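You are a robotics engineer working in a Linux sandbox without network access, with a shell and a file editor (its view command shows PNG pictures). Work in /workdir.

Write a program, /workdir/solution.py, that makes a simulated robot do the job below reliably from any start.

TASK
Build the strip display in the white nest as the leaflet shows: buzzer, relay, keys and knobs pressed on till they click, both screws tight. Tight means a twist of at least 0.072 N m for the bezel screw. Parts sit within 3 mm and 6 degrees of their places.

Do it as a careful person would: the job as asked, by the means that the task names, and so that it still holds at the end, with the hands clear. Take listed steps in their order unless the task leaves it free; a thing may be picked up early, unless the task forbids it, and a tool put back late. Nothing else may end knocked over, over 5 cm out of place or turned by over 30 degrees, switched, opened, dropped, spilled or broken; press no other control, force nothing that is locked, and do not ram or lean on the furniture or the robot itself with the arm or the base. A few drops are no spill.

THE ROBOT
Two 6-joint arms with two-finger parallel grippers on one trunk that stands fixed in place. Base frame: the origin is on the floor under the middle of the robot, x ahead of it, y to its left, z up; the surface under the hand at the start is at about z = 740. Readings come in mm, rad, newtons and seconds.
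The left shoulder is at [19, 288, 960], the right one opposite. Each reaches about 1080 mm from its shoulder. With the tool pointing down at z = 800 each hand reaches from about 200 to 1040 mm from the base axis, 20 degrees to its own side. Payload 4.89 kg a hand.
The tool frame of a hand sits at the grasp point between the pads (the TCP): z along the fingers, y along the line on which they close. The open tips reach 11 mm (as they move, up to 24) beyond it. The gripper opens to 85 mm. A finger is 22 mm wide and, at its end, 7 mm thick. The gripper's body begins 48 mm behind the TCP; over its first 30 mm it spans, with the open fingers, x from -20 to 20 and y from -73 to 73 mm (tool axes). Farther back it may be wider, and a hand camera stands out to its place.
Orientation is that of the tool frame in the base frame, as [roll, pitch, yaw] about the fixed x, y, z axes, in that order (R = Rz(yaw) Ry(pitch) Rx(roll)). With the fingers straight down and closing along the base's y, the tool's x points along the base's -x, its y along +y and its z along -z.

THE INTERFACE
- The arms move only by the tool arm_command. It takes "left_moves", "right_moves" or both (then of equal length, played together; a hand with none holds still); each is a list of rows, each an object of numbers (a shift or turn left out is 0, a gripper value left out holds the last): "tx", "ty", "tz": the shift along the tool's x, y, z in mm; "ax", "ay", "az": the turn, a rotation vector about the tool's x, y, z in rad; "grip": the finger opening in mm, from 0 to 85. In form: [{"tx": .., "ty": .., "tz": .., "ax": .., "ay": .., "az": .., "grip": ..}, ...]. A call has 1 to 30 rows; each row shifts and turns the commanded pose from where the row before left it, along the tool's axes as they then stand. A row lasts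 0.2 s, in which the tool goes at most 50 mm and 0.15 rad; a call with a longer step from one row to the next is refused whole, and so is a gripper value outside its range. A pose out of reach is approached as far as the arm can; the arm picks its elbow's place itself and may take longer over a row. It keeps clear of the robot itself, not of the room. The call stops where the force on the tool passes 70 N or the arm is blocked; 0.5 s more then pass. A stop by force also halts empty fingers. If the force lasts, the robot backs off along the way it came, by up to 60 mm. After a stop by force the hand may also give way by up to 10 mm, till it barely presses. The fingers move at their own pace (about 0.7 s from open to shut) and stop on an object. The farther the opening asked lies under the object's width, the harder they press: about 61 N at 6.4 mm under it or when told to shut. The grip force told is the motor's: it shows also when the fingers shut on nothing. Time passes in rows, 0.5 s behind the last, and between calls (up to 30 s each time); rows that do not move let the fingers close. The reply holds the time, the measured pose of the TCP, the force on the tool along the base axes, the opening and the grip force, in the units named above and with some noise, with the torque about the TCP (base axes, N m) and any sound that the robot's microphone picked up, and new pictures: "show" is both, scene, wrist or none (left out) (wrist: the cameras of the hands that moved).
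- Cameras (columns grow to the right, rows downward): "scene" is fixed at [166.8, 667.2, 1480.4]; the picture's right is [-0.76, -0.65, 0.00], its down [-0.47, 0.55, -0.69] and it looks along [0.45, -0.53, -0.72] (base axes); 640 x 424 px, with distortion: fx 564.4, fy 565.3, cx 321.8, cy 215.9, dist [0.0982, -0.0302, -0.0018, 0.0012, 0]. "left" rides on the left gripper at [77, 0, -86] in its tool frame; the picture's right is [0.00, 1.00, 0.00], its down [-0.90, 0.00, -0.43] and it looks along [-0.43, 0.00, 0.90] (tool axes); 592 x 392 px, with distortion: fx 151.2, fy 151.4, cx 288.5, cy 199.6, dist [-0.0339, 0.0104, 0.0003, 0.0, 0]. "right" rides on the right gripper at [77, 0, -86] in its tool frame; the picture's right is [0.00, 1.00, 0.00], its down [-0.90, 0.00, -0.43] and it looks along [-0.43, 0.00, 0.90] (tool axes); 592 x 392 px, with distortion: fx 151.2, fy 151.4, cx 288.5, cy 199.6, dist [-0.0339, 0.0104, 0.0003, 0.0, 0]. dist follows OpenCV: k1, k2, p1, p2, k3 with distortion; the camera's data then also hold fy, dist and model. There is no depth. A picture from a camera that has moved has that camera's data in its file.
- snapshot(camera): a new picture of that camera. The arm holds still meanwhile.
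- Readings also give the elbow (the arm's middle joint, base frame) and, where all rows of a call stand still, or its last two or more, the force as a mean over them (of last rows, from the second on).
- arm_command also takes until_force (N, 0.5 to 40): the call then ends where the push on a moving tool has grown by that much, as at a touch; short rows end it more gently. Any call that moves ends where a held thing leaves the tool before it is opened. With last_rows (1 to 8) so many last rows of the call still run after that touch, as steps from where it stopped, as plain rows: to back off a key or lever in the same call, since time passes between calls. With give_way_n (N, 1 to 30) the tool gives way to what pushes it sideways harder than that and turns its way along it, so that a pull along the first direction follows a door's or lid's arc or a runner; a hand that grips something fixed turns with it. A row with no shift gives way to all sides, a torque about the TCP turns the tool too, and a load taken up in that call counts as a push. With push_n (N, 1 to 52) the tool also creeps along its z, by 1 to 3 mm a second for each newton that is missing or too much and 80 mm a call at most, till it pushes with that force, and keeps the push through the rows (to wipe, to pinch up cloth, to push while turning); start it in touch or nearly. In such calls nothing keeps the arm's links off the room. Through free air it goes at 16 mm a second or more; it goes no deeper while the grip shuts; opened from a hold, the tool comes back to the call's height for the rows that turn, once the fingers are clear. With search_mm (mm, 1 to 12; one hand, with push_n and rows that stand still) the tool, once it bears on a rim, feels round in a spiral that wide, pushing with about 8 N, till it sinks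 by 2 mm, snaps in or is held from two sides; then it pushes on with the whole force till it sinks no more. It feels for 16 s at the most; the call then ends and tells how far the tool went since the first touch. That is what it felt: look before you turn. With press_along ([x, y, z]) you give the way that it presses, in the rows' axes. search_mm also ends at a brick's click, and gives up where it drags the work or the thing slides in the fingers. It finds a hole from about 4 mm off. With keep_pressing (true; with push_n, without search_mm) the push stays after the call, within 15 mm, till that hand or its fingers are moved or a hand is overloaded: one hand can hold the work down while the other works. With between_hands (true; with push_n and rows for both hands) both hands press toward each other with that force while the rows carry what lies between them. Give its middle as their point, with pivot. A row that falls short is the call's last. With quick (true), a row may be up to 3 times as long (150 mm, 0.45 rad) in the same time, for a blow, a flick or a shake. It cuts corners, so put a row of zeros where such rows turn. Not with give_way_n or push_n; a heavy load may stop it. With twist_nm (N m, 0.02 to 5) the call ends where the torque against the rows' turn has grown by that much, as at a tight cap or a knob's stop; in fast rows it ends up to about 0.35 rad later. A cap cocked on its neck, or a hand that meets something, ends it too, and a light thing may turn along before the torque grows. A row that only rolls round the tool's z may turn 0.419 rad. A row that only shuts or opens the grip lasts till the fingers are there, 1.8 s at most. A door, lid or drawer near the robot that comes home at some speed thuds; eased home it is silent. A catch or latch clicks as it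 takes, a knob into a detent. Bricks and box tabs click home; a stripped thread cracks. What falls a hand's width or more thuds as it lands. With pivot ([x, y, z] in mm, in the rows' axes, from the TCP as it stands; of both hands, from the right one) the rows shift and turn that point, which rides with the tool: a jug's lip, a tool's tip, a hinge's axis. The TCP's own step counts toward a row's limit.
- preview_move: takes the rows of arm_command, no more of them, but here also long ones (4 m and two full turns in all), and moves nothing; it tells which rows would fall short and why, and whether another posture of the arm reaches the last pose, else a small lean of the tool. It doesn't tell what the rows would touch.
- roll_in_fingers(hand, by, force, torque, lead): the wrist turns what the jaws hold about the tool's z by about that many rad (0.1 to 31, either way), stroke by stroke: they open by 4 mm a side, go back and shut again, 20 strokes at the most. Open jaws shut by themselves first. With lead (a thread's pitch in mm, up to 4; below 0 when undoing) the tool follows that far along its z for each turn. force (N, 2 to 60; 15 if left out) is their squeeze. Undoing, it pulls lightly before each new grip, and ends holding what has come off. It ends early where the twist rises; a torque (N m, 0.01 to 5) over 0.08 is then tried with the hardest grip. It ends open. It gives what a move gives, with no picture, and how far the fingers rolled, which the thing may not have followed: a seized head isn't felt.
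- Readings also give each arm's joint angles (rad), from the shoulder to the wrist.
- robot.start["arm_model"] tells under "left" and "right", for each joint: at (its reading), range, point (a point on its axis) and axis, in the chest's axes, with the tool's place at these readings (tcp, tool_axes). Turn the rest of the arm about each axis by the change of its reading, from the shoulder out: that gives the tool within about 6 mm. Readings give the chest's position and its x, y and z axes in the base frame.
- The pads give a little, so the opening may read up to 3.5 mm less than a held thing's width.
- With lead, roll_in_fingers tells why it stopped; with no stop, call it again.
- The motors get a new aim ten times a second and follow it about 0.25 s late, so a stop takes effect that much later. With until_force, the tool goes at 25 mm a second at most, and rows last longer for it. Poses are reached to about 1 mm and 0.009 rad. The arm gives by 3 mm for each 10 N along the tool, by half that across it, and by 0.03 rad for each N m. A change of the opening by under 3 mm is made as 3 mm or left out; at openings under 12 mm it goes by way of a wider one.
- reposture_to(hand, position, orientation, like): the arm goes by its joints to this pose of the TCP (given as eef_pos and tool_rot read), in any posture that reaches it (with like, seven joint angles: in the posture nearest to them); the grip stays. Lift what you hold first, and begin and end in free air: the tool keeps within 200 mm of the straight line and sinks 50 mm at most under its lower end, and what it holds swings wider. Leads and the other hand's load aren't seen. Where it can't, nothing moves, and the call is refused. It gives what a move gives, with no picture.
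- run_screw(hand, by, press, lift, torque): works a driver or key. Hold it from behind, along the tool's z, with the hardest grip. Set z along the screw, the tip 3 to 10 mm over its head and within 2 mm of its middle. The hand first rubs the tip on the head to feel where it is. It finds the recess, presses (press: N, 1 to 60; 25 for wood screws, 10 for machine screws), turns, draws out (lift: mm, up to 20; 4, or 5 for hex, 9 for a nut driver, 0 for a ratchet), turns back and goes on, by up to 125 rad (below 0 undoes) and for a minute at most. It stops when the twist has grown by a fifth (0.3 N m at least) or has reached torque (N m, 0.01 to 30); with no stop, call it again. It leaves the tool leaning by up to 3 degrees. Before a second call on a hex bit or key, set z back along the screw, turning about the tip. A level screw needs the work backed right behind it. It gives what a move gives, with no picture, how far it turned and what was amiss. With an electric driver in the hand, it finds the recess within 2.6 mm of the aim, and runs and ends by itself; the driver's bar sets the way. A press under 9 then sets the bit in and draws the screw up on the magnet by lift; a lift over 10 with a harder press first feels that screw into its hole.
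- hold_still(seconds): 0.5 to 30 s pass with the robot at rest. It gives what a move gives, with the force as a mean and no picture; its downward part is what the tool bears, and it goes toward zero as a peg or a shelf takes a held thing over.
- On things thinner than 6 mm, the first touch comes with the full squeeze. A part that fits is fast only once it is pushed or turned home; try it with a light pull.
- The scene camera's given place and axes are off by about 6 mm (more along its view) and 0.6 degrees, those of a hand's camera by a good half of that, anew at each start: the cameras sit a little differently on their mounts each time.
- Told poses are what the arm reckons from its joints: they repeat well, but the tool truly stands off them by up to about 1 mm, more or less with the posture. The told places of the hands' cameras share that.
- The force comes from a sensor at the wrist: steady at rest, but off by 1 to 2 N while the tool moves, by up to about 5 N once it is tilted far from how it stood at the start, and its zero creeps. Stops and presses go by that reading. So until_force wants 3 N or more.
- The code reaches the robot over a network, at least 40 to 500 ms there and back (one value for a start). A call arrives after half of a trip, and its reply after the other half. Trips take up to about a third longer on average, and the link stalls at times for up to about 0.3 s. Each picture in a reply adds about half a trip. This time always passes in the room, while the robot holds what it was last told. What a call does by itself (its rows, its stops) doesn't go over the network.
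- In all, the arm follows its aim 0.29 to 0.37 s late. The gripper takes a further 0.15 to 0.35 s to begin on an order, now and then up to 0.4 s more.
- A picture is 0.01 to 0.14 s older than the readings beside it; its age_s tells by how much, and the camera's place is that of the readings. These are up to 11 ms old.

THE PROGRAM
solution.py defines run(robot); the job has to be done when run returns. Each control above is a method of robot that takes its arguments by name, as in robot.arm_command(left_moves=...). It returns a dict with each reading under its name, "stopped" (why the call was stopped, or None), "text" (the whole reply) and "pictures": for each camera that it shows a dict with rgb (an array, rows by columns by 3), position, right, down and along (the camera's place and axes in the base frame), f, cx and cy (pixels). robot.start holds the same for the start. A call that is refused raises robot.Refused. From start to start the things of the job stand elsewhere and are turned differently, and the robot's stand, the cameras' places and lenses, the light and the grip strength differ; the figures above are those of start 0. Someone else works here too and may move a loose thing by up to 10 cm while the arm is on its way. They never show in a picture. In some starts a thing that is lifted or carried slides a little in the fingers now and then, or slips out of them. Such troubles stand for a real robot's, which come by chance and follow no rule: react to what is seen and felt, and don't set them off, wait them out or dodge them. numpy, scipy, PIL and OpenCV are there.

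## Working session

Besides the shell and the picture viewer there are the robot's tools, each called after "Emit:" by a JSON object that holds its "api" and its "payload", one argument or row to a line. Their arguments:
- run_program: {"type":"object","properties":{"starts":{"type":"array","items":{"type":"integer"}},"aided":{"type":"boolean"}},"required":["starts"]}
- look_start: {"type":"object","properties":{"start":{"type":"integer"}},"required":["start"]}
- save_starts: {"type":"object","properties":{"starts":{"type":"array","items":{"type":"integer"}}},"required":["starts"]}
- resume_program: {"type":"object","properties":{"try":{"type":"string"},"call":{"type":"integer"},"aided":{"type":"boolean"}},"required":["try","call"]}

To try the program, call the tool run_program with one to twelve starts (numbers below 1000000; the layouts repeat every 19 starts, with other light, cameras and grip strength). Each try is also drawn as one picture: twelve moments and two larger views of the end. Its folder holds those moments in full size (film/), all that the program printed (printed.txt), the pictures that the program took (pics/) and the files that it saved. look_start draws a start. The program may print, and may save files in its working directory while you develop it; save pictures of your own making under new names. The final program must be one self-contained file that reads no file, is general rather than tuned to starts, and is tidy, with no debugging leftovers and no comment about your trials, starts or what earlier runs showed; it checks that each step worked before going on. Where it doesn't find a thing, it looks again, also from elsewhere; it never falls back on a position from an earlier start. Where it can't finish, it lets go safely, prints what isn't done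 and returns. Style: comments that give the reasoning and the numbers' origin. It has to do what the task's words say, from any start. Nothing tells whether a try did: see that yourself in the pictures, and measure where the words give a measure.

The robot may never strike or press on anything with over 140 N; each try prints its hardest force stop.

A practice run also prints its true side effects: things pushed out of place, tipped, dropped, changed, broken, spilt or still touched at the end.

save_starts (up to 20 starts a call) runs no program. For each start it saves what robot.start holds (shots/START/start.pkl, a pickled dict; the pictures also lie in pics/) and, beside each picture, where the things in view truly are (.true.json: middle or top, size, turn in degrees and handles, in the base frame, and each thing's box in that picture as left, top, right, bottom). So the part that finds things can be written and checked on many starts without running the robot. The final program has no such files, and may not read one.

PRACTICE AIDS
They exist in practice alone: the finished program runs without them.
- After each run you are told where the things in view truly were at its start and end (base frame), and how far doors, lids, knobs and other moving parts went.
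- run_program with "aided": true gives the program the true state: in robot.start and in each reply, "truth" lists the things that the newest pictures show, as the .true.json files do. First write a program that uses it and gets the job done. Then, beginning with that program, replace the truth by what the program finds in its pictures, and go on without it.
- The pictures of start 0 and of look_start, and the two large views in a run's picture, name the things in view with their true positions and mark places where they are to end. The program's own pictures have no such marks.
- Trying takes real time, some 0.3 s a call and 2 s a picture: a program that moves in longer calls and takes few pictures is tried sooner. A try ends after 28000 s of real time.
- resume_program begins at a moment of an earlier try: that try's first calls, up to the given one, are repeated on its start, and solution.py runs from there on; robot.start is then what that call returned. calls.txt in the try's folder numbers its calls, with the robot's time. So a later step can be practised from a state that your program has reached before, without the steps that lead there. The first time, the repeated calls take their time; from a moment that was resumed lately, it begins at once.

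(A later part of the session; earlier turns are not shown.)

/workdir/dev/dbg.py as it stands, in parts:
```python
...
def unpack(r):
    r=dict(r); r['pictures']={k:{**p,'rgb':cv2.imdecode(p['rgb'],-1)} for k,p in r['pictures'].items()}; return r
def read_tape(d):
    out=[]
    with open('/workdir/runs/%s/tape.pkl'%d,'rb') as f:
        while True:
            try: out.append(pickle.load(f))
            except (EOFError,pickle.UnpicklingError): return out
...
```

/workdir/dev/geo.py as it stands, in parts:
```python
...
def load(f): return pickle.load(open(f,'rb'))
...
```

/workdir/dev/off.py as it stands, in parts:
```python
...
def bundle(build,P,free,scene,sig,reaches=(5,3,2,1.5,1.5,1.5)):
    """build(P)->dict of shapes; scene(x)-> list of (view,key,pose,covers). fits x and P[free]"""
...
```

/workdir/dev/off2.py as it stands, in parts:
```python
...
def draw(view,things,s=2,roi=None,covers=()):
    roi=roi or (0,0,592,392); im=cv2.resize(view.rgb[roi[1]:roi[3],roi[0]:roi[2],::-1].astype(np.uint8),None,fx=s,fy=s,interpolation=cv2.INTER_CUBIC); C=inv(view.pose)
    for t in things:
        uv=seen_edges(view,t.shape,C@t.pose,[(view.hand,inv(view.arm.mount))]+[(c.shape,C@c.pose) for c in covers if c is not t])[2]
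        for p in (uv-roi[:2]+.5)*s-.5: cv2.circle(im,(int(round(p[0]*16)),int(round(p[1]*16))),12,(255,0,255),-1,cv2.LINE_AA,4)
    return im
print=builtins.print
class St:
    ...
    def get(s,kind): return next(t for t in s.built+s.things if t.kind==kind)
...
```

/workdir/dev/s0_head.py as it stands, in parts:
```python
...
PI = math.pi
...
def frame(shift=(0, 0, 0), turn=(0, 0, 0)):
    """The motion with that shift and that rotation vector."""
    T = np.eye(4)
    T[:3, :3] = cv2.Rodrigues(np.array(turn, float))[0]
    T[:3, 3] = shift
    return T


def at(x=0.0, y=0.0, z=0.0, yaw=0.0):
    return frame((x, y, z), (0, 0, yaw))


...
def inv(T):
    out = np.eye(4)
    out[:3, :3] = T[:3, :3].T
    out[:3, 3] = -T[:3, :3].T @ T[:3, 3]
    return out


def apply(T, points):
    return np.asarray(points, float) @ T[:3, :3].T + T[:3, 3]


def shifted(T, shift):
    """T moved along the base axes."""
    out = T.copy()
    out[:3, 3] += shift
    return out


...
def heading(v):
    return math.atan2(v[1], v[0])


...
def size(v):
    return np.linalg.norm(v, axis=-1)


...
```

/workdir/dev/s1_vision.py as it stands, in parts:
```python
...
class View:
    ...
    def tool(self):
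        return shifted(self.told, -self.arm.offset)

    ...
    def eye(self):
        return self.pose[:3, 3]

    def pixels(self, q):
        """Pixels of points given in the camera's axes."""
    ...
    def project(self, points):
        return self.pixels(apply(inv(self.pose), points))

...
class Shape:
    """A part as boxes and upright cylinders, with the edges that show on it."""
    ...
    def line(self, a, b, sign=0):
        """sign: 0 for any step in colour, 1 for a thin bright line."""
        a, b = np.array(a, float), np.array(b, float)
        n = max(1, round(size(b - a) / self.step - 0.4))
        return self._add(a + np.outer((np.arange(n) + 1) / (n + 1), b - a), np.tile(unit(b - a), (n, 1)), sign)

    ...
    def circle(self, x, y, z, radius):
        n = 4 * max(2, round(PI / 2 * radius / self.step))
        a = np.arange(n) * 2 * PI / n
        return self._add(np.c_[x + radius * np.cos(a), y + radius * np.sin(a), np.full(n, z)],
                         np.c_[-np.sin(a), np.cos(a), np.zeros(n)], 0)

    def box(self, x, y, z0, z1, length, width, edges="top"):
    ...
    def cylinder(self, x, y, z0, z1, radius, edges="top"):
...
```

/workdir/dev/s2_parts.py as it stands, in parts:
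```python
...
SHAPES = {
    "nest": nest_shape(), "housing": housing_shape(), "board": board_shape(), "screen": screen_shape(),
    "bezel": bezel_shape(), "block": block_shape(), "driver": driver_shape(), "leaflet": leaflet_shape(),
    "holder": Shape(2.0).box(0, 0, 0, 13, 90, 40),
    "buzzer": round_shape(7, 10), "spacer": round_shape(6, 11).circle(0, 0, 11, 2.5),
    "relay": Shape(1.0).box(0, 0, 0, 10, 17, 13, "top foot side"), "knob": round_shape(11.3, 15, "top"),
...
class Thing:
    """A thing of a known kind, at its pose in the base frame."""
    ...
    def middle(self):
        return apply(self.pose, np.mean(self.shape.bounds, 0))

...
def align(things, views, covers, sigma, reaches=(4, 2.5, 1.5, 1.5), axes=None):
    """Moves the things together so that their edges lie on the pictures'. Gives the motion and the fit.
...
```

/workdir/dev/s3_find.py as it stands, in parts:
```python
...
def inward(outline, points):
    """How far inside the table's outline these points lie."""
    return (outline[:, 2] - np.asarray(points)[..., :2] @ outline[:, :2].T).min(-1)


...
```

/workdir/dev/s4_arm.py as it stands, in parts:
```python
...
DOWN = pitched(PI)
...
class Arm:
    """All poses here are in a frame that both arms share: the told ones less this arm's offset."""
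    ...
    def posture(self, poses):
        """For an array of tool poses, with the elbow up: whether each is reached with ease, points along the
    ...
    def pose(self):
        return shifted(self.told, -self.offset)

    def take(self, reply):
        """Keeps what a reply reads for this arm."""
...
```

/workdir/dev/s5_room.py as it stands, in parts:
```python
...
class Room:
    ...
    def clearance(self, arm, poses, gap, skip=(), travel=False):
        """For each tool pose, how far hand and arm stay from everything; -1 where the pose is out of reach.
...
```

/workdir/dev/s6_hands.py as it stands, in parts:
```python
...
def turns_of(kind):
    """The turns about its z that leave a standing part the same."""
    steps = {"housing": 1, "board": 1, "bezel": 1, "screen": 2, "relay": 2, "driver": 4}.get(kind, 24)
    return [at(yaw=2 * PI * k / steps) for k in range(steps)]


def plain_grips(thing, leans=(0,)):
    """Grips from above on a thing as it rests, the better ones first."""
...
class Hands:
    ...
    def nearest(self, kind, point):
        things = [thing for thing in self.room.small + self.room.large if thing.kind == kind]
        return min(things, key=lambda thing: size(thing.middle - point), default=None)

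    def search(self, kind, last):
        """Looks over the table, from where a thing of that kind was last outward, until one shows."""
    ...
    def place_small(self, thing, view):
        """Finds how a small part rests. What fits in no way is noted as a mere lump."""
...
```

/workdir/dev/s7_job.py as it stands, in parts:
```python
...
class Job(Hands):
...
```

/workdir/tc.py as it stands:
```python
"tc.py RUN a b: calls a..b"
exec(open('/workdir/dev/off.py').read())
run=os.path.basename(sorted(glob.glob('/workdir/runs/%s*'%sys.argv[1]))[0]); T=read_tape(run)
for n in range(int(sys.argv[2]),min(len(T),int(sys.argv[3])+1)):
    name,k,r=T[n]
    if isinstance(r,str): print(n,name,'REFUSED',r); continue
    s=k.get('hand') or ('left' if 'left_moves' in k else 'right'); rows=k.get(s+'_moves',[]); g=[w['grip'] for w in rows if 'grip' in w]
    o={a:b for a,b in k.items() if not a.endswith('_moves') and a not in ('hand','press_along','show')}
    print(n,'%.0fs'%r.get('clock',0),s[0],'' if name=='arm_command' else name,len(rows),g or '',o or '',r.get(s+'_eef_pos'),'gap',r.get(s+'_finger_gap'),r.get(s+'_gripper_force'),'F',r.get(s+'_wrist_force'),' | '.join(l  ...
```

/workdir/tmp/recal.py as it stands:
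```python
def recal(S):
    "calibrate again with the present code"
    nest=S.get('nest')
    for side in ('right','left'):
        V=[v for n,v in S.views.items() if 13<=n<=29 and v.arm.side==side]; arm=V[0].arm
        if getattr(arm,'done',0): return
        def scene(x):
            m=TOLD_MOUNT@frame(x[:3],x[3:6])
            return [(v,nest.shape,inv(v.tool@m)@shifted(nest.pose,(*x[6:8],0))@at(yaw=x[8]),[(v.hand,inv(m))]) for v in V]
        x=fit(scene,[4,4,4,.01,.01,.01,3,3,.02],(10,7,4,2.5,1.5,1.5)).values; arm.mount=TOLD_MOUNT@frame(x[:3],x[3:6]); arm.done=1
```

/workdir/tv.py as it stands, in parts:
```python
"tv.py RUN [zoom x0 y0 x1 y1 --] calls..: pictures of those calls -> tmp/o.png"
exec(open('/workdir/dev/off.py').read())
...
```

```bash
cd /workdir; cat > tmp/pv.py <<'E'
exec(open('/workdir/dev/off2.py').read())
import re
R=pickle.load(open('/workdir/runs/029_start3/previews.pkl','rb'))
class Rb: start=unpack(read_tape('029_start3')[0][2])
arms=[Arm(Rb,'left'),Arm(Rb,'right')]; room=Room(arms); room.outline=np.array([[1,0,1200.],[-1,0,-100]])
tab={}
for side,y,lean,to,nf,poses,txt in R:
    arm=arms[side=='right']
    m=re.search(r'fall short: row ([\d, ]+)',txt); bad=[int(v) for v in m.group(1).split(',') if v.strip()] if m else []
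    why=re.search(r'\(row \d+: ([^;)]*)',txt); why={'the arm would meet the r':'b','joint 3 at its end (1 is':'3','the arm would meet the o':'o','joint 6 at its end (1 is':'6'}[why.group(1)[:24]] if why else ' '
    ok=np.array([k+1 not in bad for k in range(nf,len(poses))])
    P=np.array(poses[nf:])
    cl=np.max([room.clearance(arm,P@at(yaw=a),20) for a in (0,)],0)>0.8
    f=lambda o: 20 if o.all() else (56-2*int(np.argmin(o))+2)
    tab.setdefault((side,lean,round(to,1)),[]).append('%2d/%2d%s'%(f(ok),f(cl),why))
if __name__=='__main__':
    print(' '*16+' '.join('%6d'%y for y in range(-450,451,75)))
    for k,v in tab.items(): print('%-5s %5.2f %3.1f '%k,' '.join(v))
E
python3 tmp/pv.py
```

```text
                  -450   -375   -300   -225   -150    -75      0     75    150    225    300    375    450
left   0.00 0.0  58/583 58/583 30/22o 22/22o 20/22  20/22  20/22  20/22  20/22  26/30b 30/34b 34/38b 34/38b
left   0.61 0.0  58/583 58/583 58/583 58/583 20/24  20/24  20/24  20/24  20/24  20/24  20/24  20/24  20/24 
left   0.61 1.6  30/28o 28/28o 26/28o 24/28b 24/28b 24/28b 24/28b 26/30b 32/36b 34/38b 34/38b 32/34b 26/30b
left   0.61 3.1  58/586 58/266 58/266 58/266 58/266 58/266 58/266 58/266 58/346 58/586 58/586 46/50b 48/50b
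left   0.61 4.7  58/583 58/583 58/583 58/583 30/28o 24/28b 24/28b 24/28b 24/28b 24/28b 24/28b 28/32b 32/36b
left  -0.96 0.0  58/583 52/58o 52/58o 32/58b 32/58b 44/58b 46/58b 46/58b 48/58b 48/58b 50/58b 52/58b 54/58b
left  -0.96 1.6  58/583 58/583 58/583 58/583 58/583 30/58o 24/58b 24/58b 24/58b 24/58b 24/58b 24/58b 28/58b
left  -0.96 3.1  58/583 58/583 58/583 58/583 58/583 20/58  20/58  20/58  20/58  20/58  58/586 58/586 58/586
left  -0.96 4.7  26/58o 24/58b 24/58b 26/58b 26/58b 26/58b 24/58b 30/58b 34/58b 34/58b 32/58b 26/58b 24/58b
right  0.00 0.0  34/38b 34/38b 32/34b 26/30b 20/22  20/22  20/22  20/22  20/22  20/22  30/22o 58/583 58/583
right  0.61 0.0  20/24  20/24  20/24  20/24  20/24  20/24  20/24  20/24  20/24  20/583 58/583 58/583 58/583
right  0.61 1.6  34/36b 28/32b 22/28b 22/28b 22/28b 22/28b 22/28b 22/28o 30/28o 58/583 58/583 58/583 58/583
right  0.61 3.1  58/506 58/506 58/586 38/58b 26/34b 20/26  20/26  20/26  20/26  20/26  46/26o 48/26o 58/583
right  0.61 4.7  26/30b 32/34b 34/38b 34/38b 32/36b 26/30b 22/28b 22/28b 22/28b 22/28b 26/28o 28/28o 30/28o
right -0.96 0.0  54/58b 52/58b 50/58b 48/58b 48/58b 46/58b 46/58b 44/58b 32/58b 32/58b 52/58o 54/58o 58/583
right -0.96 1.6  22/586 26/58b 30/58b 34/58b 34/58b 30/58b 24/58b 26/58b 26/58b 26/58b 26/58b 24/58b 26/58o
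right -0.96 3.1  58/586 58/586 58/586 20/58  20/58  20/58  20/58  20/58  58/583 58/583 58/583 58/583 58/583
right -0.96 4.7  30/58b 24/58b 24/58b 24/58b 24/58b 24/58b 24/58b 30/58o 58/583 58/583 58/583 58/583 58/583
```

```bash
cd /workdir; cat >> dev/off2.py <<'E'
def job_at(run,n):
    "a Job with the state at call n (no robot)"
    s=St(run,n); run=os.path.basename(glob.glob('/workdir/runs/'+run)[0]); T=read_tape(run)
    class Rb: start=unpack(T[0][2])
    J=Job(Rb); R=J.room; R.outline,R.large,R.small,R.built=s.outline,s.large,s.small,s.built
    for a in J.arms:
        a.mount,a.offset=s.arms[a.side].mount,s.arms[a.side].offset; a.take(unpack(T[n][2])); a.aim=a.pose
    J.arm=max(J.arms,key=lambda a:size((a.pose-a.home)[:3,3])); return J,s
E
python3 - <<'E'
exec(open('/workdir/dev/off2.py').read())
J,s=job_at('028_start13',84); R=J.room
print([(t.kind,*t.middle[:2].round()) for t in R.things if size(t.middle[:2]-(247,48))<150])
t=J.nearest('relay',np.array([247,48,740])); print(J.place_small(t,s.view),math.degrees(heading(t.pose[:3,0])))
for arm in J.arms:
  for g in plain_grips(t,(0,-.4,.4,.8))[:9]:
    P=np.array([t.pose@k for k in turns_of('relay')])@g.hold
    print(arm.side,round(g.cost,1),arm.posture(P)[0],R.clearance(arm,P,g.gap,[t]),arm.posture(P)[2])
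E
```

```text
[('relay', np.float64(246.0), np.float64(48.0)), ('screw', np.float64(286.0), np.float64(-39.0)), ('spacer', np.float64(325.0), np.float64(-59.0)), ('white key', np.float64(348.0), np.float64(120.0))]
  find relay (array([247.03,  47.49, 740.  ]), array([-0.,  0.,  1.])) 0.97
True 104.42561762663432
left 0.0 [ True  True] [-5.28 -5.28] [ 2.6  -0.54]
left 0.7 [ True  True] [-5.28 -5.28] [ 2.61 -0.55]
left 0.7 [ True  True] [-5.28 -5.28] [ 2.6  -0.54]
left 1.6 [ True  True] [ -6.31 -13.07] [ 2.73 -0.67]
left 1.6 [ True  True] [-13.07  -6.31] [ 2.48 -0.41]
left 2.0 [ True  True] [-5.61 -5.61] [ 2.6  -0.54]
left 2.7 [ True  True] [-5.61 -5.61] [ 2.61 -0.55]
left 2.7 [ True  True] [-5.61 -5.61] [ 2.6  -0.54]
left 3.2 [False  True] [-1.   -3.55] [ 2.34 -0.27]
right 0.0 [ True  True] [-5.28 -5.28] [ 0.9  -2.24]
right 0.7 [ True  True] [-5.28 -5.28] [ 0.91 -2.25]
right 0.7 [ True  True] [-5.28 -5.28] [ 0.9  -2.23]
right 1.6 [ True  True] [ -6.31 -13.07] [ 1.05 -2.42]
right 1.6 [ True  True] [-13.07  -6.31] [ 0.73 -2.09]
right 2.0 [ True  True] [-5.61 -5.61] [ 0.9  -2.24]
right 2.7 [ True  True] [-5.61 -5.61] [ 0.91 -2.25]
right 2.7 [ True  True] [-5.61 -5.61] [ 0.9  -2.23]
right 3.2 [ True  True] [-24.16  -3.55] [ 0.5  -1.94]
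```

```bash
cd /workdir
python3 - <<'E'
exec(open('/workdir/dev/off2.py').read())
s=St('029_start3',40); d=s.get('driver'); L=[]
ns=[n for n in s.views if 33<=n<=49]; print(ns)
for n in ns[1::2][:8]+ns[0::4][:4]:
    v=s.views[n]; uv=v.project(apply(d.pose,(0,0,150))).astype(int); x0=int(np.clip(uv[0]-90,0,412)); y0=int(np.clip(uv[1]-100,0,192))
    im=draw(v,[],1.48,(x0,y0,x0+180,y0+200)); cv2.putText(im,str(n),(5,20),0,.6,(0,255,255),2); L.append(im)
cv2.imwrite('tmp/o.png',np.vstack([np.hstack(L[:6]),np.hstack(L[6:])]))
E
```

```text
[34, 35, 36, 37, 38, 39, 40, 41, 42, 43, 44, 45, 46, 47, 49]Traceback (most recent call last):
  File "<stdin>", line 7, in <module>
    return _nx.concatenate(arrs, 0, dtype=dtype, casting=casting)
           ~~~~~~~~~~~~~~~^^^^^^^^^^^^^^^^^^^^^^^^^^^^^^^^^^^^^^^
ValueError: all the input array dimensions except for the concatenation axis must match exactly, but along dimension 1, the array at index 0 has size 1596 and the array at index 1 has size 1330
```

View /workdir/tmp/o.png

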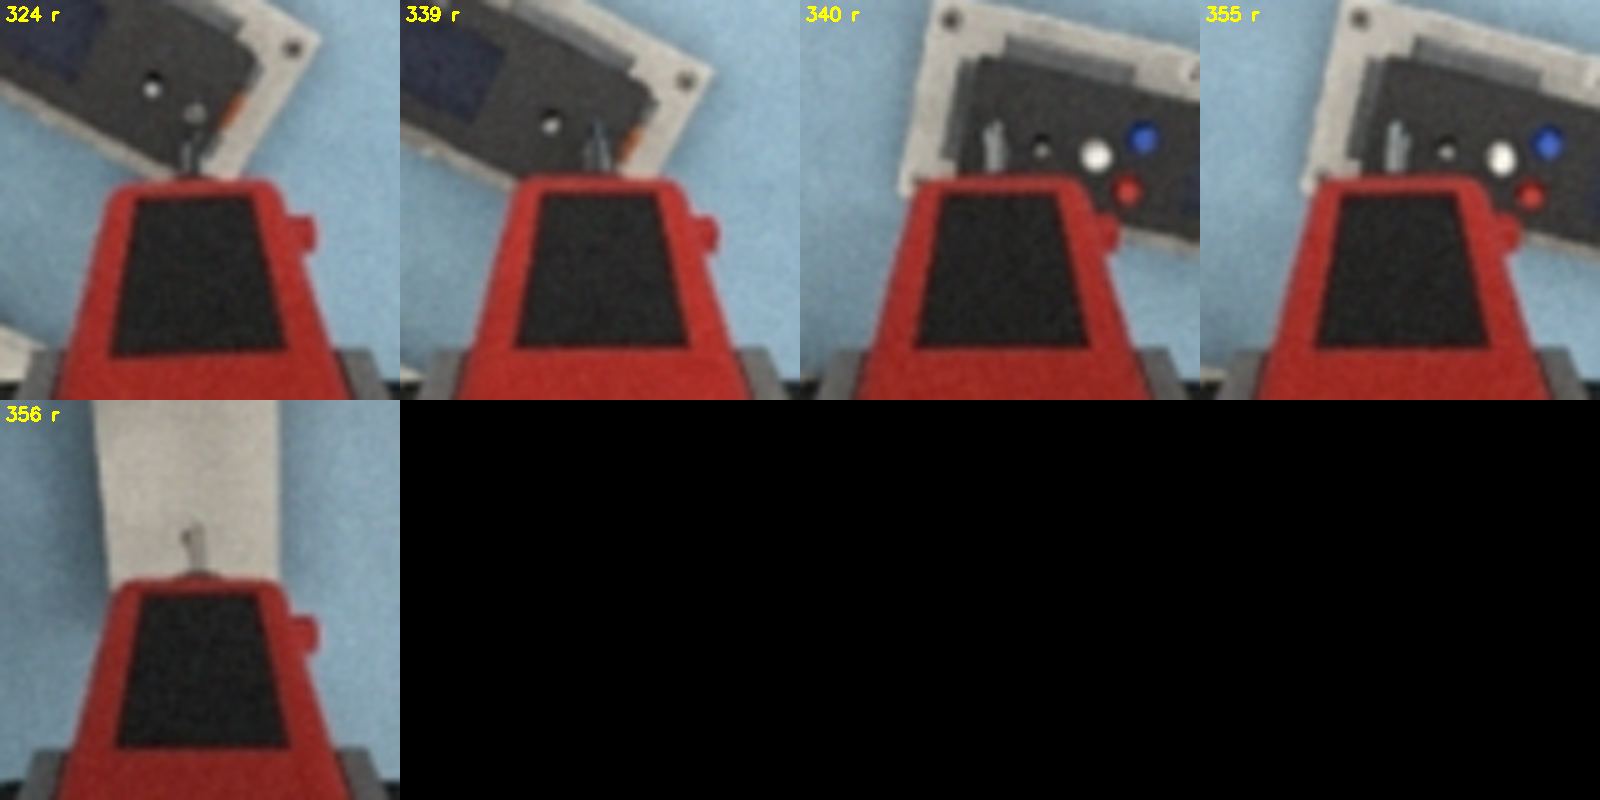

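```bash
cd /workdir; rm -f tmp/o.png; python3 - <<'E'
exec(open('/workdir/dev/off2.py').read())
s=St('029_start3',40); d=s.get('driver'); L=[]
for n in (34,35,36,37,38,39,40,41,43,45,46,47):
    v=s.views[n]; uv=v.project(apply(d.pose,(0,0,150))).astype(int); x0=int(np.clip(uv[0]-90,0,412)); y0=int(np.clip(uv[1]-100,0,192))
    im=draw(v,[],1.48,(x0,y0,x0+180,y0+200)); cv2.putText(im,'%d %d'%(n,v.eye[2]-740),(5,20),0,.6,(0,255,255),2); L.append(im)
cv2.imwrite('tmp/o.png',np.vstack([np.hstack(L[:6]),np.hstack(L[6:])]))
E
```

```text
(no output)
```

View /workdir/tmp/o.png

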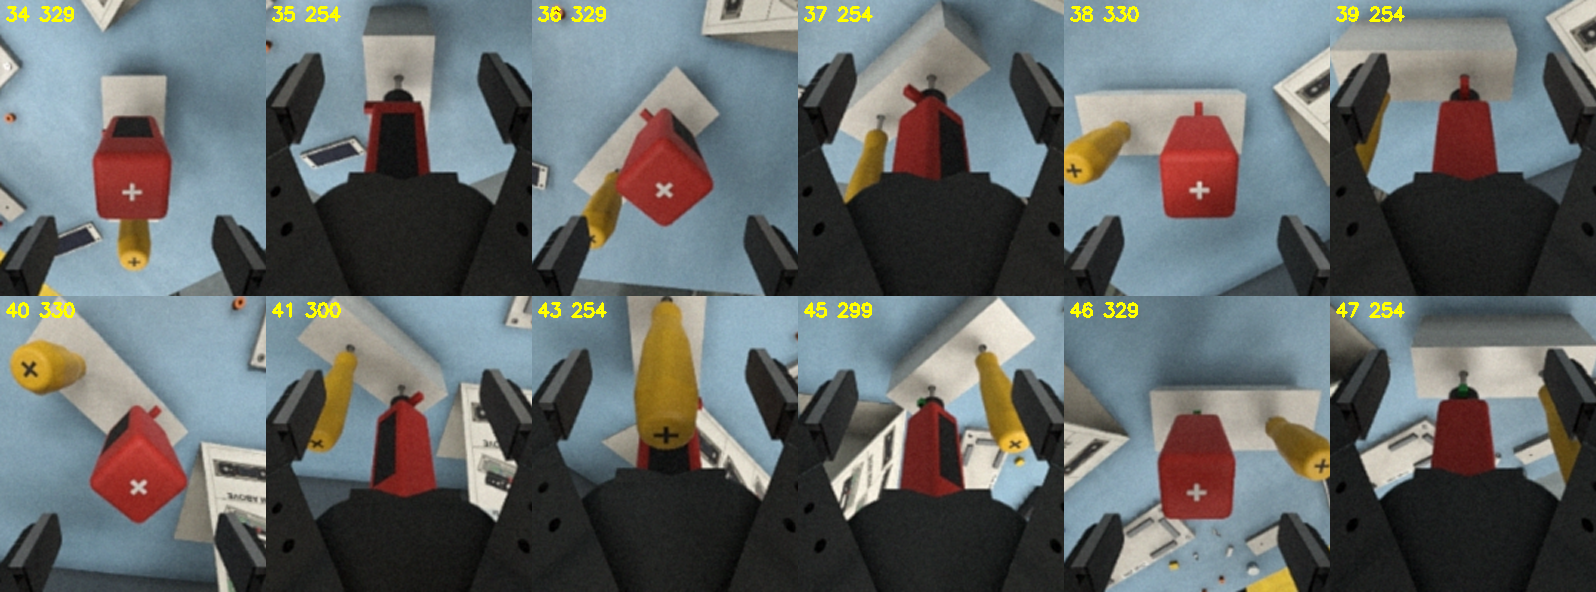

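```bash
cd /workdir; rm -f tmp/o.png; cat > tmp/drv.py <<'E'
exec(open('/workdir/dev/off2.py').read())
s=St('029_start3',40); d=s.get('driver'); b=s.get('block')
V=[s.views[n] for n in (34,35,36,37,38,39,40,41,42,44,45,46,47,49)]
def build(P):
    S=Shape(2.0); S.box(0,0,P['z0'],P['top']-.5,2*P['fx']-.2,41,''); S.cylinder(0,0,78,P['z0'],15,'')
    for i in (-1,1):
        c=[(i*P['fx'],j*P['pw'],z) for j,z in ((-1,P['p0']),(1,P['p0']),(1,P['p1']),(-1,P['p1']))]
        for k in range(4): S.line(c[k],c[(k+1)%4])
        S.line((i*2,0,P['top']),(i*7,0,P['top']),1).line((0,i*2,P['top']),(0,i*7,P['top']),1)
    S.line((0,0,66),(0,0,76),1) if 0 else 0
    return {'d':S,'b':Shape(3.).box(P['bx'],P['by'],0,P['bh'],P['bl'],P['bw'],'top').cylinder(42,0,70,197,16,'')}
P=dict(z0=108,top=223,fx=21,pw=14,p0=116,p1=178,bx=0,by=0,bh=70,bl=190,bw=70)
def scene(x):
    B=b.pose@at(x[0],x[1],0,x[2]); D=B@at(-42,0,5)@frame(turn=x[3:6]); out=[]
    for v in V:
        C=inv(v.pose); hand=(v.hand,inv(v.arm.mount))
        out+=[(v,'d',C@D,[hand,(b.shape,C@B)]),(v,'b',C@B,[hand,(d.shape,C@D)])]
    return out
if __name__=='__main__':
    x,P,sd=bundle(build,P,['top','fx','pw','p0','p1','bx','by','bh','bl','bw'],scene,[3,3,.03,.02,.02,.05],(6,4,3,2,1.5,1.5,1.5))
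    print(x[:2],1000*x[2:],1000*sd[2:6])
    SHAPES['driver']=build(P)['d']; t=Thing('driver',b.pose@at(x[0],x[1],0,x[2])@at(-42,0,5)@frame(turn=x[3:6])); L=[]
    for n in (34,35,37,40,41):
        v=s.views[n]; uv=v.project(apply(d.pose,(0,0,170))).astype(int); x0=int(np.clip(uv[0]-50,0,412)); y0=int(np.clip(uv[1]-65,0,250))
        L.append(draw(v,[t],3.2,(x0,y0,x0+100,y0+130)))
    cv2.imwrite('tmp/o.png',np.hstack(L))
E
python3 tmp/drv.py
```

```text
n 2147 share 0.953 mad 0.216
top=221.61(0.12) fx=21.09(0.04) pw=13.82(0.08) p0=119.87(0.20) p1=190.78(0.25) bx=-0.28(0.17) by=-2.28(0.26) bh=71.25(0.06) bl=189.97(0.08) bw=70.43(0.05)
[0.12 1.63] [ 3.03 17.44 -4.65  3.71] [0.46 1.37 0.9  2.63]
```

View /workdir/tmp/o.png

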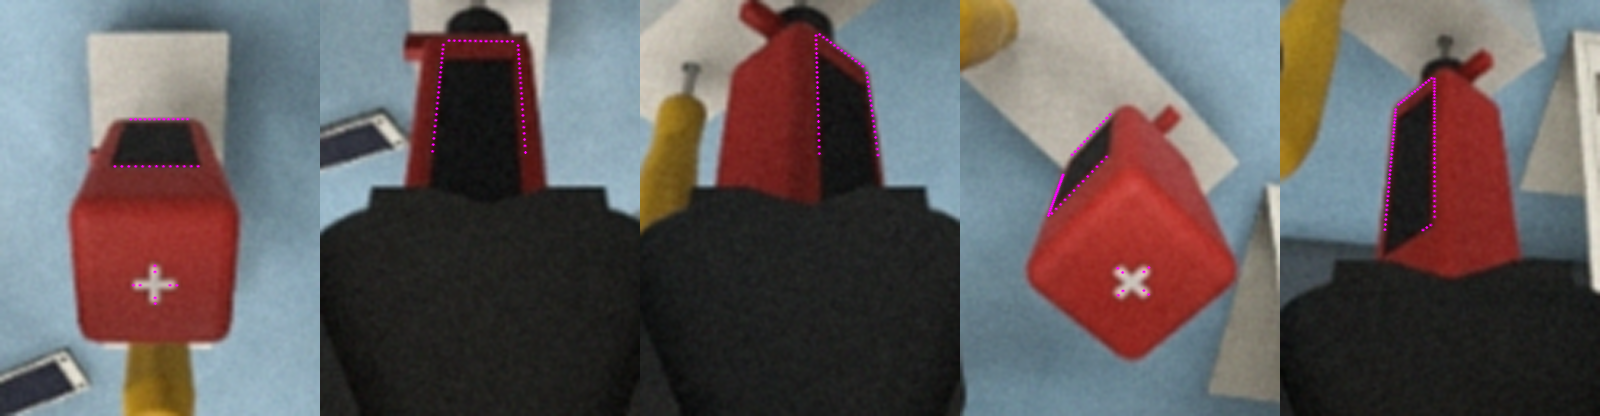

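```bash
cd /workdir; rm -f tmp/o.png; sed -i 's/p0=116,p1=178/p0=134,p1=193/' tmp/drv.py; python3 tmp/drv.py; cat > tmp/drv2.py <<'E'
__name__='x'; exec(open('/workdir/tmp/drv.py').read())
P.update(eval(sys.argv[1])); SHAPES['driver']=build(P)['d']; L=[]
for n in (324,339,340,355,356):
    s=St('028_start3',n); v=s.view
    t=Thing('driver',v.tool@DOWN@at(z=-194.3)@at(yaw=0))
    m,f=align([t],[v],[],(4,.5,4,.01,.04,.04),(8,6,4,2.5,1.5,1.5),v.tool); t.pose=m@t.pose
    h=inv(v.tool)@t.pose
    print(n,'tip in tool',h[:3,3],'tilt',1000*f.values[3:],round(f.share,2),f.count,'sd',f.spread[:3],1000*f.spread[3:])
    im=draw(v,[t],2.1,(215,165,365,320)); uv=(v.project(t.pose[:3,3])-(215,165)+.5)*2.1; cv2.circle(im,tuple(uv.astype(int)),2,(0,255,0),-1); L.append(im)
cv2.imwrite('tmp/o2.png',np.hstack(L))
E
python3 tmp/drv2.py "dict(top=221.6,fx=21.1,pw=13.5,p0=133,p1=191)"; python3 -c "
import cv2,numpy as np
a,b=cv2.imread('tmp/o.png'),cv2.imread('tmp/o2.png'); w=min(a.shape[1],b.shape[1]); cv2.imwrite('tmp/o.png',np.vstack([a[:,:w],b[:,:w]]))"
```

```text
n 2106 share 0.968 mad 0.204
top=221.60(0.13) fx=21.35(0.04) pw=13.09(0.06) p0=128.43(0.13) p1=191.74(0.25) bx=0.35(0.16) by=-0.50(0.24) bh=71.25(0.06) bl=189.95(0.08) bw=70.44(0.05)
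[-0.51 -0.15] [ 3.03  9.31 -1.67 18.65] [0.46 1.3  0.88 2.06]
324 tip in tool [  4.39  -1.66 202.83] tilt [  9.17  57.96 -46.78] 0.95 92 sd [0.23 0.21 0.54] [3.55 3.84 8.87]
339 tip in tool [  5.35  -0.5  205.37] tilt [ 3.99 65.4  -8.28] 0.97 92 sd [0.23 0.2  0.57] [3.28 3.89 8.85]
340 tip in tool [  5.19  -0.02 205.11] tilt [ 0.49 63.75 -0.76] 0.96 92 sd [0.23 0.21 0.56] [3.46 3.83 9.88]
355 tip in tool [  5.27  -0.26 205.65] tilt [ 2.43 66.23 -7.63] 0.97 92 sd [0.21 0.21 0.47] [3.71 3.78 9.81]
356 tip in tool [ 16.03   0.63 206.92] tilt [ -3.89 126.14   6.46] 0.83 92 sd [0.28 0.24 0.67] [4.5  5.1  9.26]
```

View /workdir/tmp/o.png

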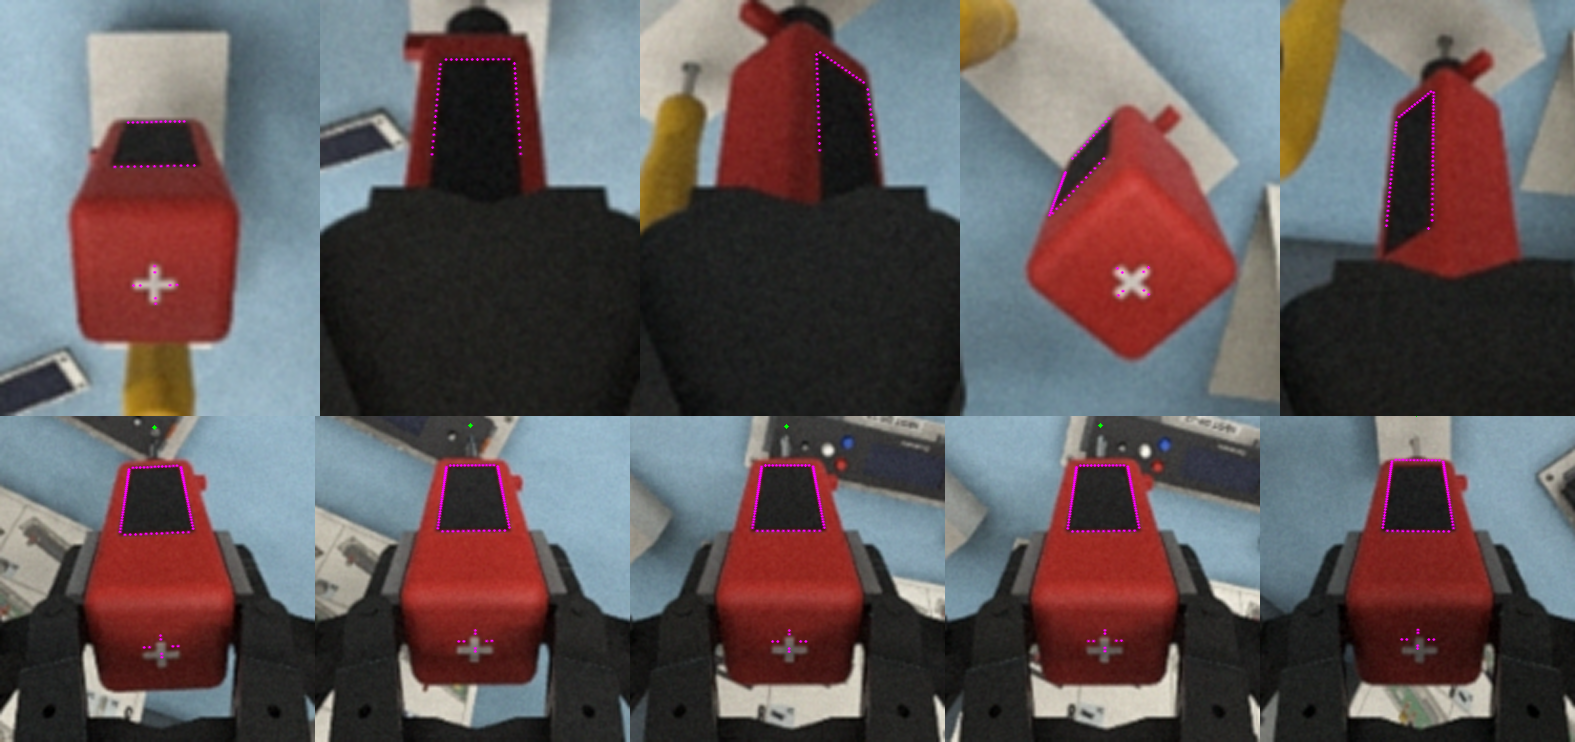

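```bash
cd /workdir; rm -f tmp/o.png; python3 tmp/drv2.py "dict(top=221.6,fx=21.3,pw=13.1,p0=128.4,p1=191.7)"; cp tmp/o2.png tmp/o.png; python3 - <<'E'
exec(open('/workdir/dev/off2.py').read())
# rows of the features in the in-hand pictures, as x in the tool at assumed depth
for n in (324,339,340,355,356):
    v=St('028_start3',n).view; col=v.rgb[:,286:293].mean(1)
    g=col[:,1]; r=col[:,0]-col[:,1]
    def edge(a,lo,hi,sg):
        d=sg*np.gradient(a)[lo:hi]; k=d.argmax(); return lo+k+.5*(d[k-1]-d[k+1])/(d[k-1]-2*d[k]+d[k+1])
    w=g[268:286]-g[268:286].min(); w=np.maximum(w-.6*w.max(),0)
    print(n,'body end %.2f panel %.2f %.2f cross %.2f'%(edge(r,180,188,1),edge(r,186,193,-1),edge(r,214,226,1),268+w@np.arange(18)/w.sum()))
t=lambda p: v.pixels(apply(inv(v.arm.mount),p))[1].round(2)
z=lambda h: 194.3-h
print('model',t((21.3,0,z(128.4))),t((21.3,0,z(191.7))),t((0,0,z(221.6))),'tip',t((0,0,194.3)), 'dx',t((22.3,0,z(128.4))),t((22.3,0,z(191.7))),t((1,0,z(221.6))),'dz',t((21.3,0,z(127.4))),t((21.3,0,z(190.7))),t((0,0,z(220.6))))
E
```

```text
324 tip in tool [ -3.6   -1.14 197.2 ] tilt [  5.92  -0.59 -33.02] 1.0 96 sd [0.17 0.17 0.37] [2.42 3.11 7.67]
339 tip in tool [ -2.68  -0.11 200.44] tilt [ 1.35  8.37 -6.66] 0.96 96 sd [0.2  0.18 0.49] [2.38 3.21 8.74]
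340 tip in tool [ -2.86  -0.28 200.29] tilt [  3.03   6.98 -11.9 ] 0.96 96 sd [0.21 0.18 0.49] [2.47 3.28 8.63]
355 tip in tool [ -2.83  -0.09 200.31] tilt [  2.14   7.65 -14.98] 0.95 96 sd [0.21 0.17 0.49] [2.48 3.24 8.1 ]
356 tip in tool [  6.77  -0.33 203.3 ] tilt [ 1.88 64.78 -0.16] 0.86 96 sd [0.24 0.22 0.58] [ 3.62  4.32 10.2 ]
324 body end 185.13 panel 188.85 220.39 cross 277.41
339 body end 184.64 panel 188.23 219.20 cross 274.88
340 body end 184.63 panel 188.21 219.16 cross 274.99
355 body end 184.68 panel 188.24 219.28 cross 274.92
356 body end 184.75 panel 188.30 219.24 cross 275.88
model 186.6 218.69 277.75 tip 173.36 dx 185.72 217.47 276.59 dz 186.27 217.92 276.23
```

View /workdir/tmp/o.png

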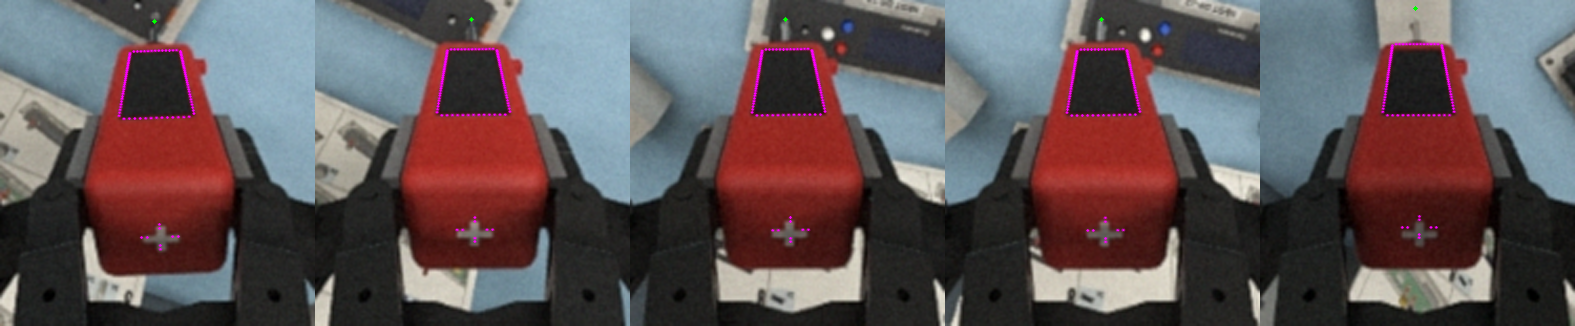

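```bash
cd /workdir; python3 - <<'E'
exec(open('/workdir/dev/off2.py').read())
T=read_tape('028_start3'); s=St('028_start3',324); a=s.arms['right']; print('offset',a.offset)
scr=[t.pose[:3,3] for t in s.built if t.kind=='screw']; print(scr)
def tool(n):
    r=T[n][2]; return shifted(frame(r['right_eef_pos'],Rotation.from_euler('xyz',r['right_tool_rot']).as_rotvec()),-a.offset)
for n,tip,k in ((324,(-3.6,-1.1,192),0),(326,(-3.6,-1.1,192),0),(327,(-2.8,-.2,195),0),(340,(-2.8,-.2,195),1),(342,(-2.8,-.2,195),1),(343,(-2.8,-.2,195),1)):
    P=tool(n); d=apply(P,tip)-scr[k]; print(n,'tip-screw',d[:2].round(1),'in tool axes',(P[:3,:3].T@d)[:2].round(1),'z',(apply(P,tip)[2]-740).round(1),'lean',(1000*P[:2,2]).round(0))
for n in (327,343): print(T[n][2]['text'][-420:])
E
python3 tc.py 019 100 200 150 | grep -A1 -B2 run_screw | cut -c1-260
```

```text
offset [0.  0.  0.3]
[array([583.01,  11.99, 773.96]), array([ 585.67, -212.  ,  774.  ])]
324 tip-screw [2.7 0.2] in tool axes [-2.1 -1.2] z 73.5 lean [-8. -5.]
326 tip-screw [-7.4 -4.6] in tool axes [10.7 -0.4] z 69.4 lean [-53. -21.]
327 tip-screw [-10.3  -5.2] in tool axes [12.5  0.4] z 48.0 lean [-75. -17.]
340 tip-screw [-10.3  -1.1] in tool axes [12.5  1.8] z 74.5 lean [-55.   0.]
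342 tip-screw [-7.1 -1.6] in tool axes [8.4 0.5] z 68.8 lean [-33.  -2.]
343 tip-screw [-9.6 -4. ] in tool axes [11.1 -1.3] z 49.6 lean [-51.  -9.]
l_rot: [3.122, -0.075, -2.658]
right_wrist_force: [0.4, 0.2, -3.8]
right_moment: [-0.01, 0.08, 0.03]
right_finger_gap: 42.0
right_gripper_force: 43.3
right_joint angles: [0.48, 0.499, 0.0, 1.333, 1.758, 1.552, -0.003]
right_elbow: [237.1, -320.0, 1333.1]
chest position: [-0.1, -0.1, 959.9]
chest axes: [[1.0, 0.0, -0.0001], [0.0, 1.0, 0.0], [0.0001, 0.0, 1.0]]
turned: 0.0
stopped: it turns freely and follows no thread
right_tool_rot: [3.137, -0.052, -2.885]
right_wrist_force: [0.4, 0.4, -4.3]
right_moment: [-0.05, 0.07, 0.02]
right_finger_gap: 42.0
right_gripper_force: 44.6
right_joint angles: [0.133, 0.222, 0.0, 1.723, 1.892, 1.571, -0.122]
right_elbow: [152.0, -400.9, 1375.2]
chest position: [-0.1, -0.1, 959.9]
chest axes: [[1.0, 0.0, -0.0001], [0.0, 1.0, 0.0], [0.0001, 0.0, 1.0]]
turned: 0.0
stopped: the bit has found no recess
101 315s r  2   [634.8, 112.1, 995.3] gap 41.9 56.4 F [0.4, 0.1, -3.3] 
102 318s r  8   [634.4, -111.4, 989.6] gap 41.9 56.6 F [0.2, -0.3, -2.6] 
103 347s r run_screw 0  {'by': 60, 'press': 10, 'lift': 4, 'torque': 0.09} [633.2, -112.5, 976.1] gap 41.9 56.5 F [-0.2, -0.1, -4.0] heard: click | turned: 0.0 | stopped: the twist has grown
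104 348s r  2   [633.3, -112.5, 976.1] gap 41.9 56.9 F [-0.1, -0.1, -4.2] 
```

```bash
cd /workdir; python3 - <<'E'
exec(open('/workdir/dev/off2.py').read())
for n in (261,287,292,312,316,317,369,378,385,395):
    s=St('028_start3',n); b=s.get('bezel'); y0=heading(b.pose[:3,0])
    m,f=align([b],[s.view],s.things,(2,2,2,0,0,.02),(6,4,2.5,1.5,1.5)); P=m@b.pose
    m2,f2=align([s.get('nest')],[s.view],s.things,(2,2,2,0,0,.02),(6,4,2.5,1.5,1.5))
    print(n,s.view.arm.side[0],'model',b.pose[:3,3].round(1),round(1000*(y0+PI/2)),'fit',P[:3,3].round(1),round(1000*(heading(P[:3,0])+PI/2)),round(f.share,2),f.count,'| nest',f2.values[:3].round(1),round(1000*f2.values[5]),round(f2.share,2),f2.count)
print(s.get('nest').pose[:3,3],1000*(heading(s.get('nest').pose[:3,0])+PI/2))
E
```

```text
261 r model [584.2 -99.5 760.2] 8 fit [584.5 -99.9 760.9] 10 0.91 366 | nest [-0.3 -4.   0.9] 4 1.0 167
287 r model [584.5 -99.8 760.2] 11 fit [584.5 -98.4 760.7] 7 0.92 137 | nest [-0.2  1.4  0.6] 3 0.97 155
292 r model [584.6 -98.5 760.2] 7 fit [584.3 -98.4 761.5] 8 0.98 286 | nest [-0.   0.2  1.1] 5 1.0 205
312 r model [584.3 -98.5 760.2] 9 fit [ 583.8 -100.   760.1] 14 0.88 136 | nest [-1.2 -0.7 -0.5] 3 0.92 142
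316 r model [ 583.8 -100.1  760.2] 13 fit [584.5 -99.6 760.8] 11 0.86 288 | nest [-0.4  0.1  0.8] 5 1.0 195
317 r model [584.5 -99.6 760.2] 11 fit [ 584.4 -100.1  761. ] 12 0.91 376 | nest [-0.4  0.8  1.2] 4 0.99 190
369 r model [ 584.3 -100.   760.2] 12 fit [584.6 -99.6 760.6] 10 0.98 316 | nest [-0.4 -4.1  1. ] 3 0.98 151
378 r model [584.6 -99.6 760.2] 10 fit [584.9 -99.5 761.1] 8 0.93 236 | nest [-0.4 -0.3  0.7] 3 1.0 143
385 r model [584.9 -99.5 760.2] 9 fit [ 584.5 -100.1  760.2] 8 0.88 186 | nest [-0.9 -1.1  0.9] 3 0.96 140
395 r model [ 584.5 -100.1  760.2] 8 fit [584.7 -99.5 760.8] 10 0.87 404 | nest [-0.6  0.1  0.6] 3 0.99 201
[584.89 -99.49 740.  ] 0.00532204621483956
```

```bash
cd /workdir; rm -f tmp/o.png; python3 - <<'E'
exec(open('/workdir/dev/off2.py').read())
L=[];M=[]
for n,p in ((361,(670,36)),(362,(670,36)),(363,(670,36)),(364,(670,36)),(379,(400,-289)),(380,(400,-289)),(378,(586,-8)),(395,(585,-192))):
    s=St('028_start3',n); v=s.view; t=Thing('knob',at(*p,740 if n not in(378,395) else 785.5)); uv=v.project(t.middle).astype(int)
    roi=(uv[0]-25,uv[1]-25,uv[0]+25,uv[1]+25); L.append(draw(v,[],4,roi)); M.append(draw(v,[t],4,roi))
cv2.imwrite('tmp/o.png',np.vstack([np.hstack(L),np.hstack(M)]))
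E
```

```text
(no output)
```

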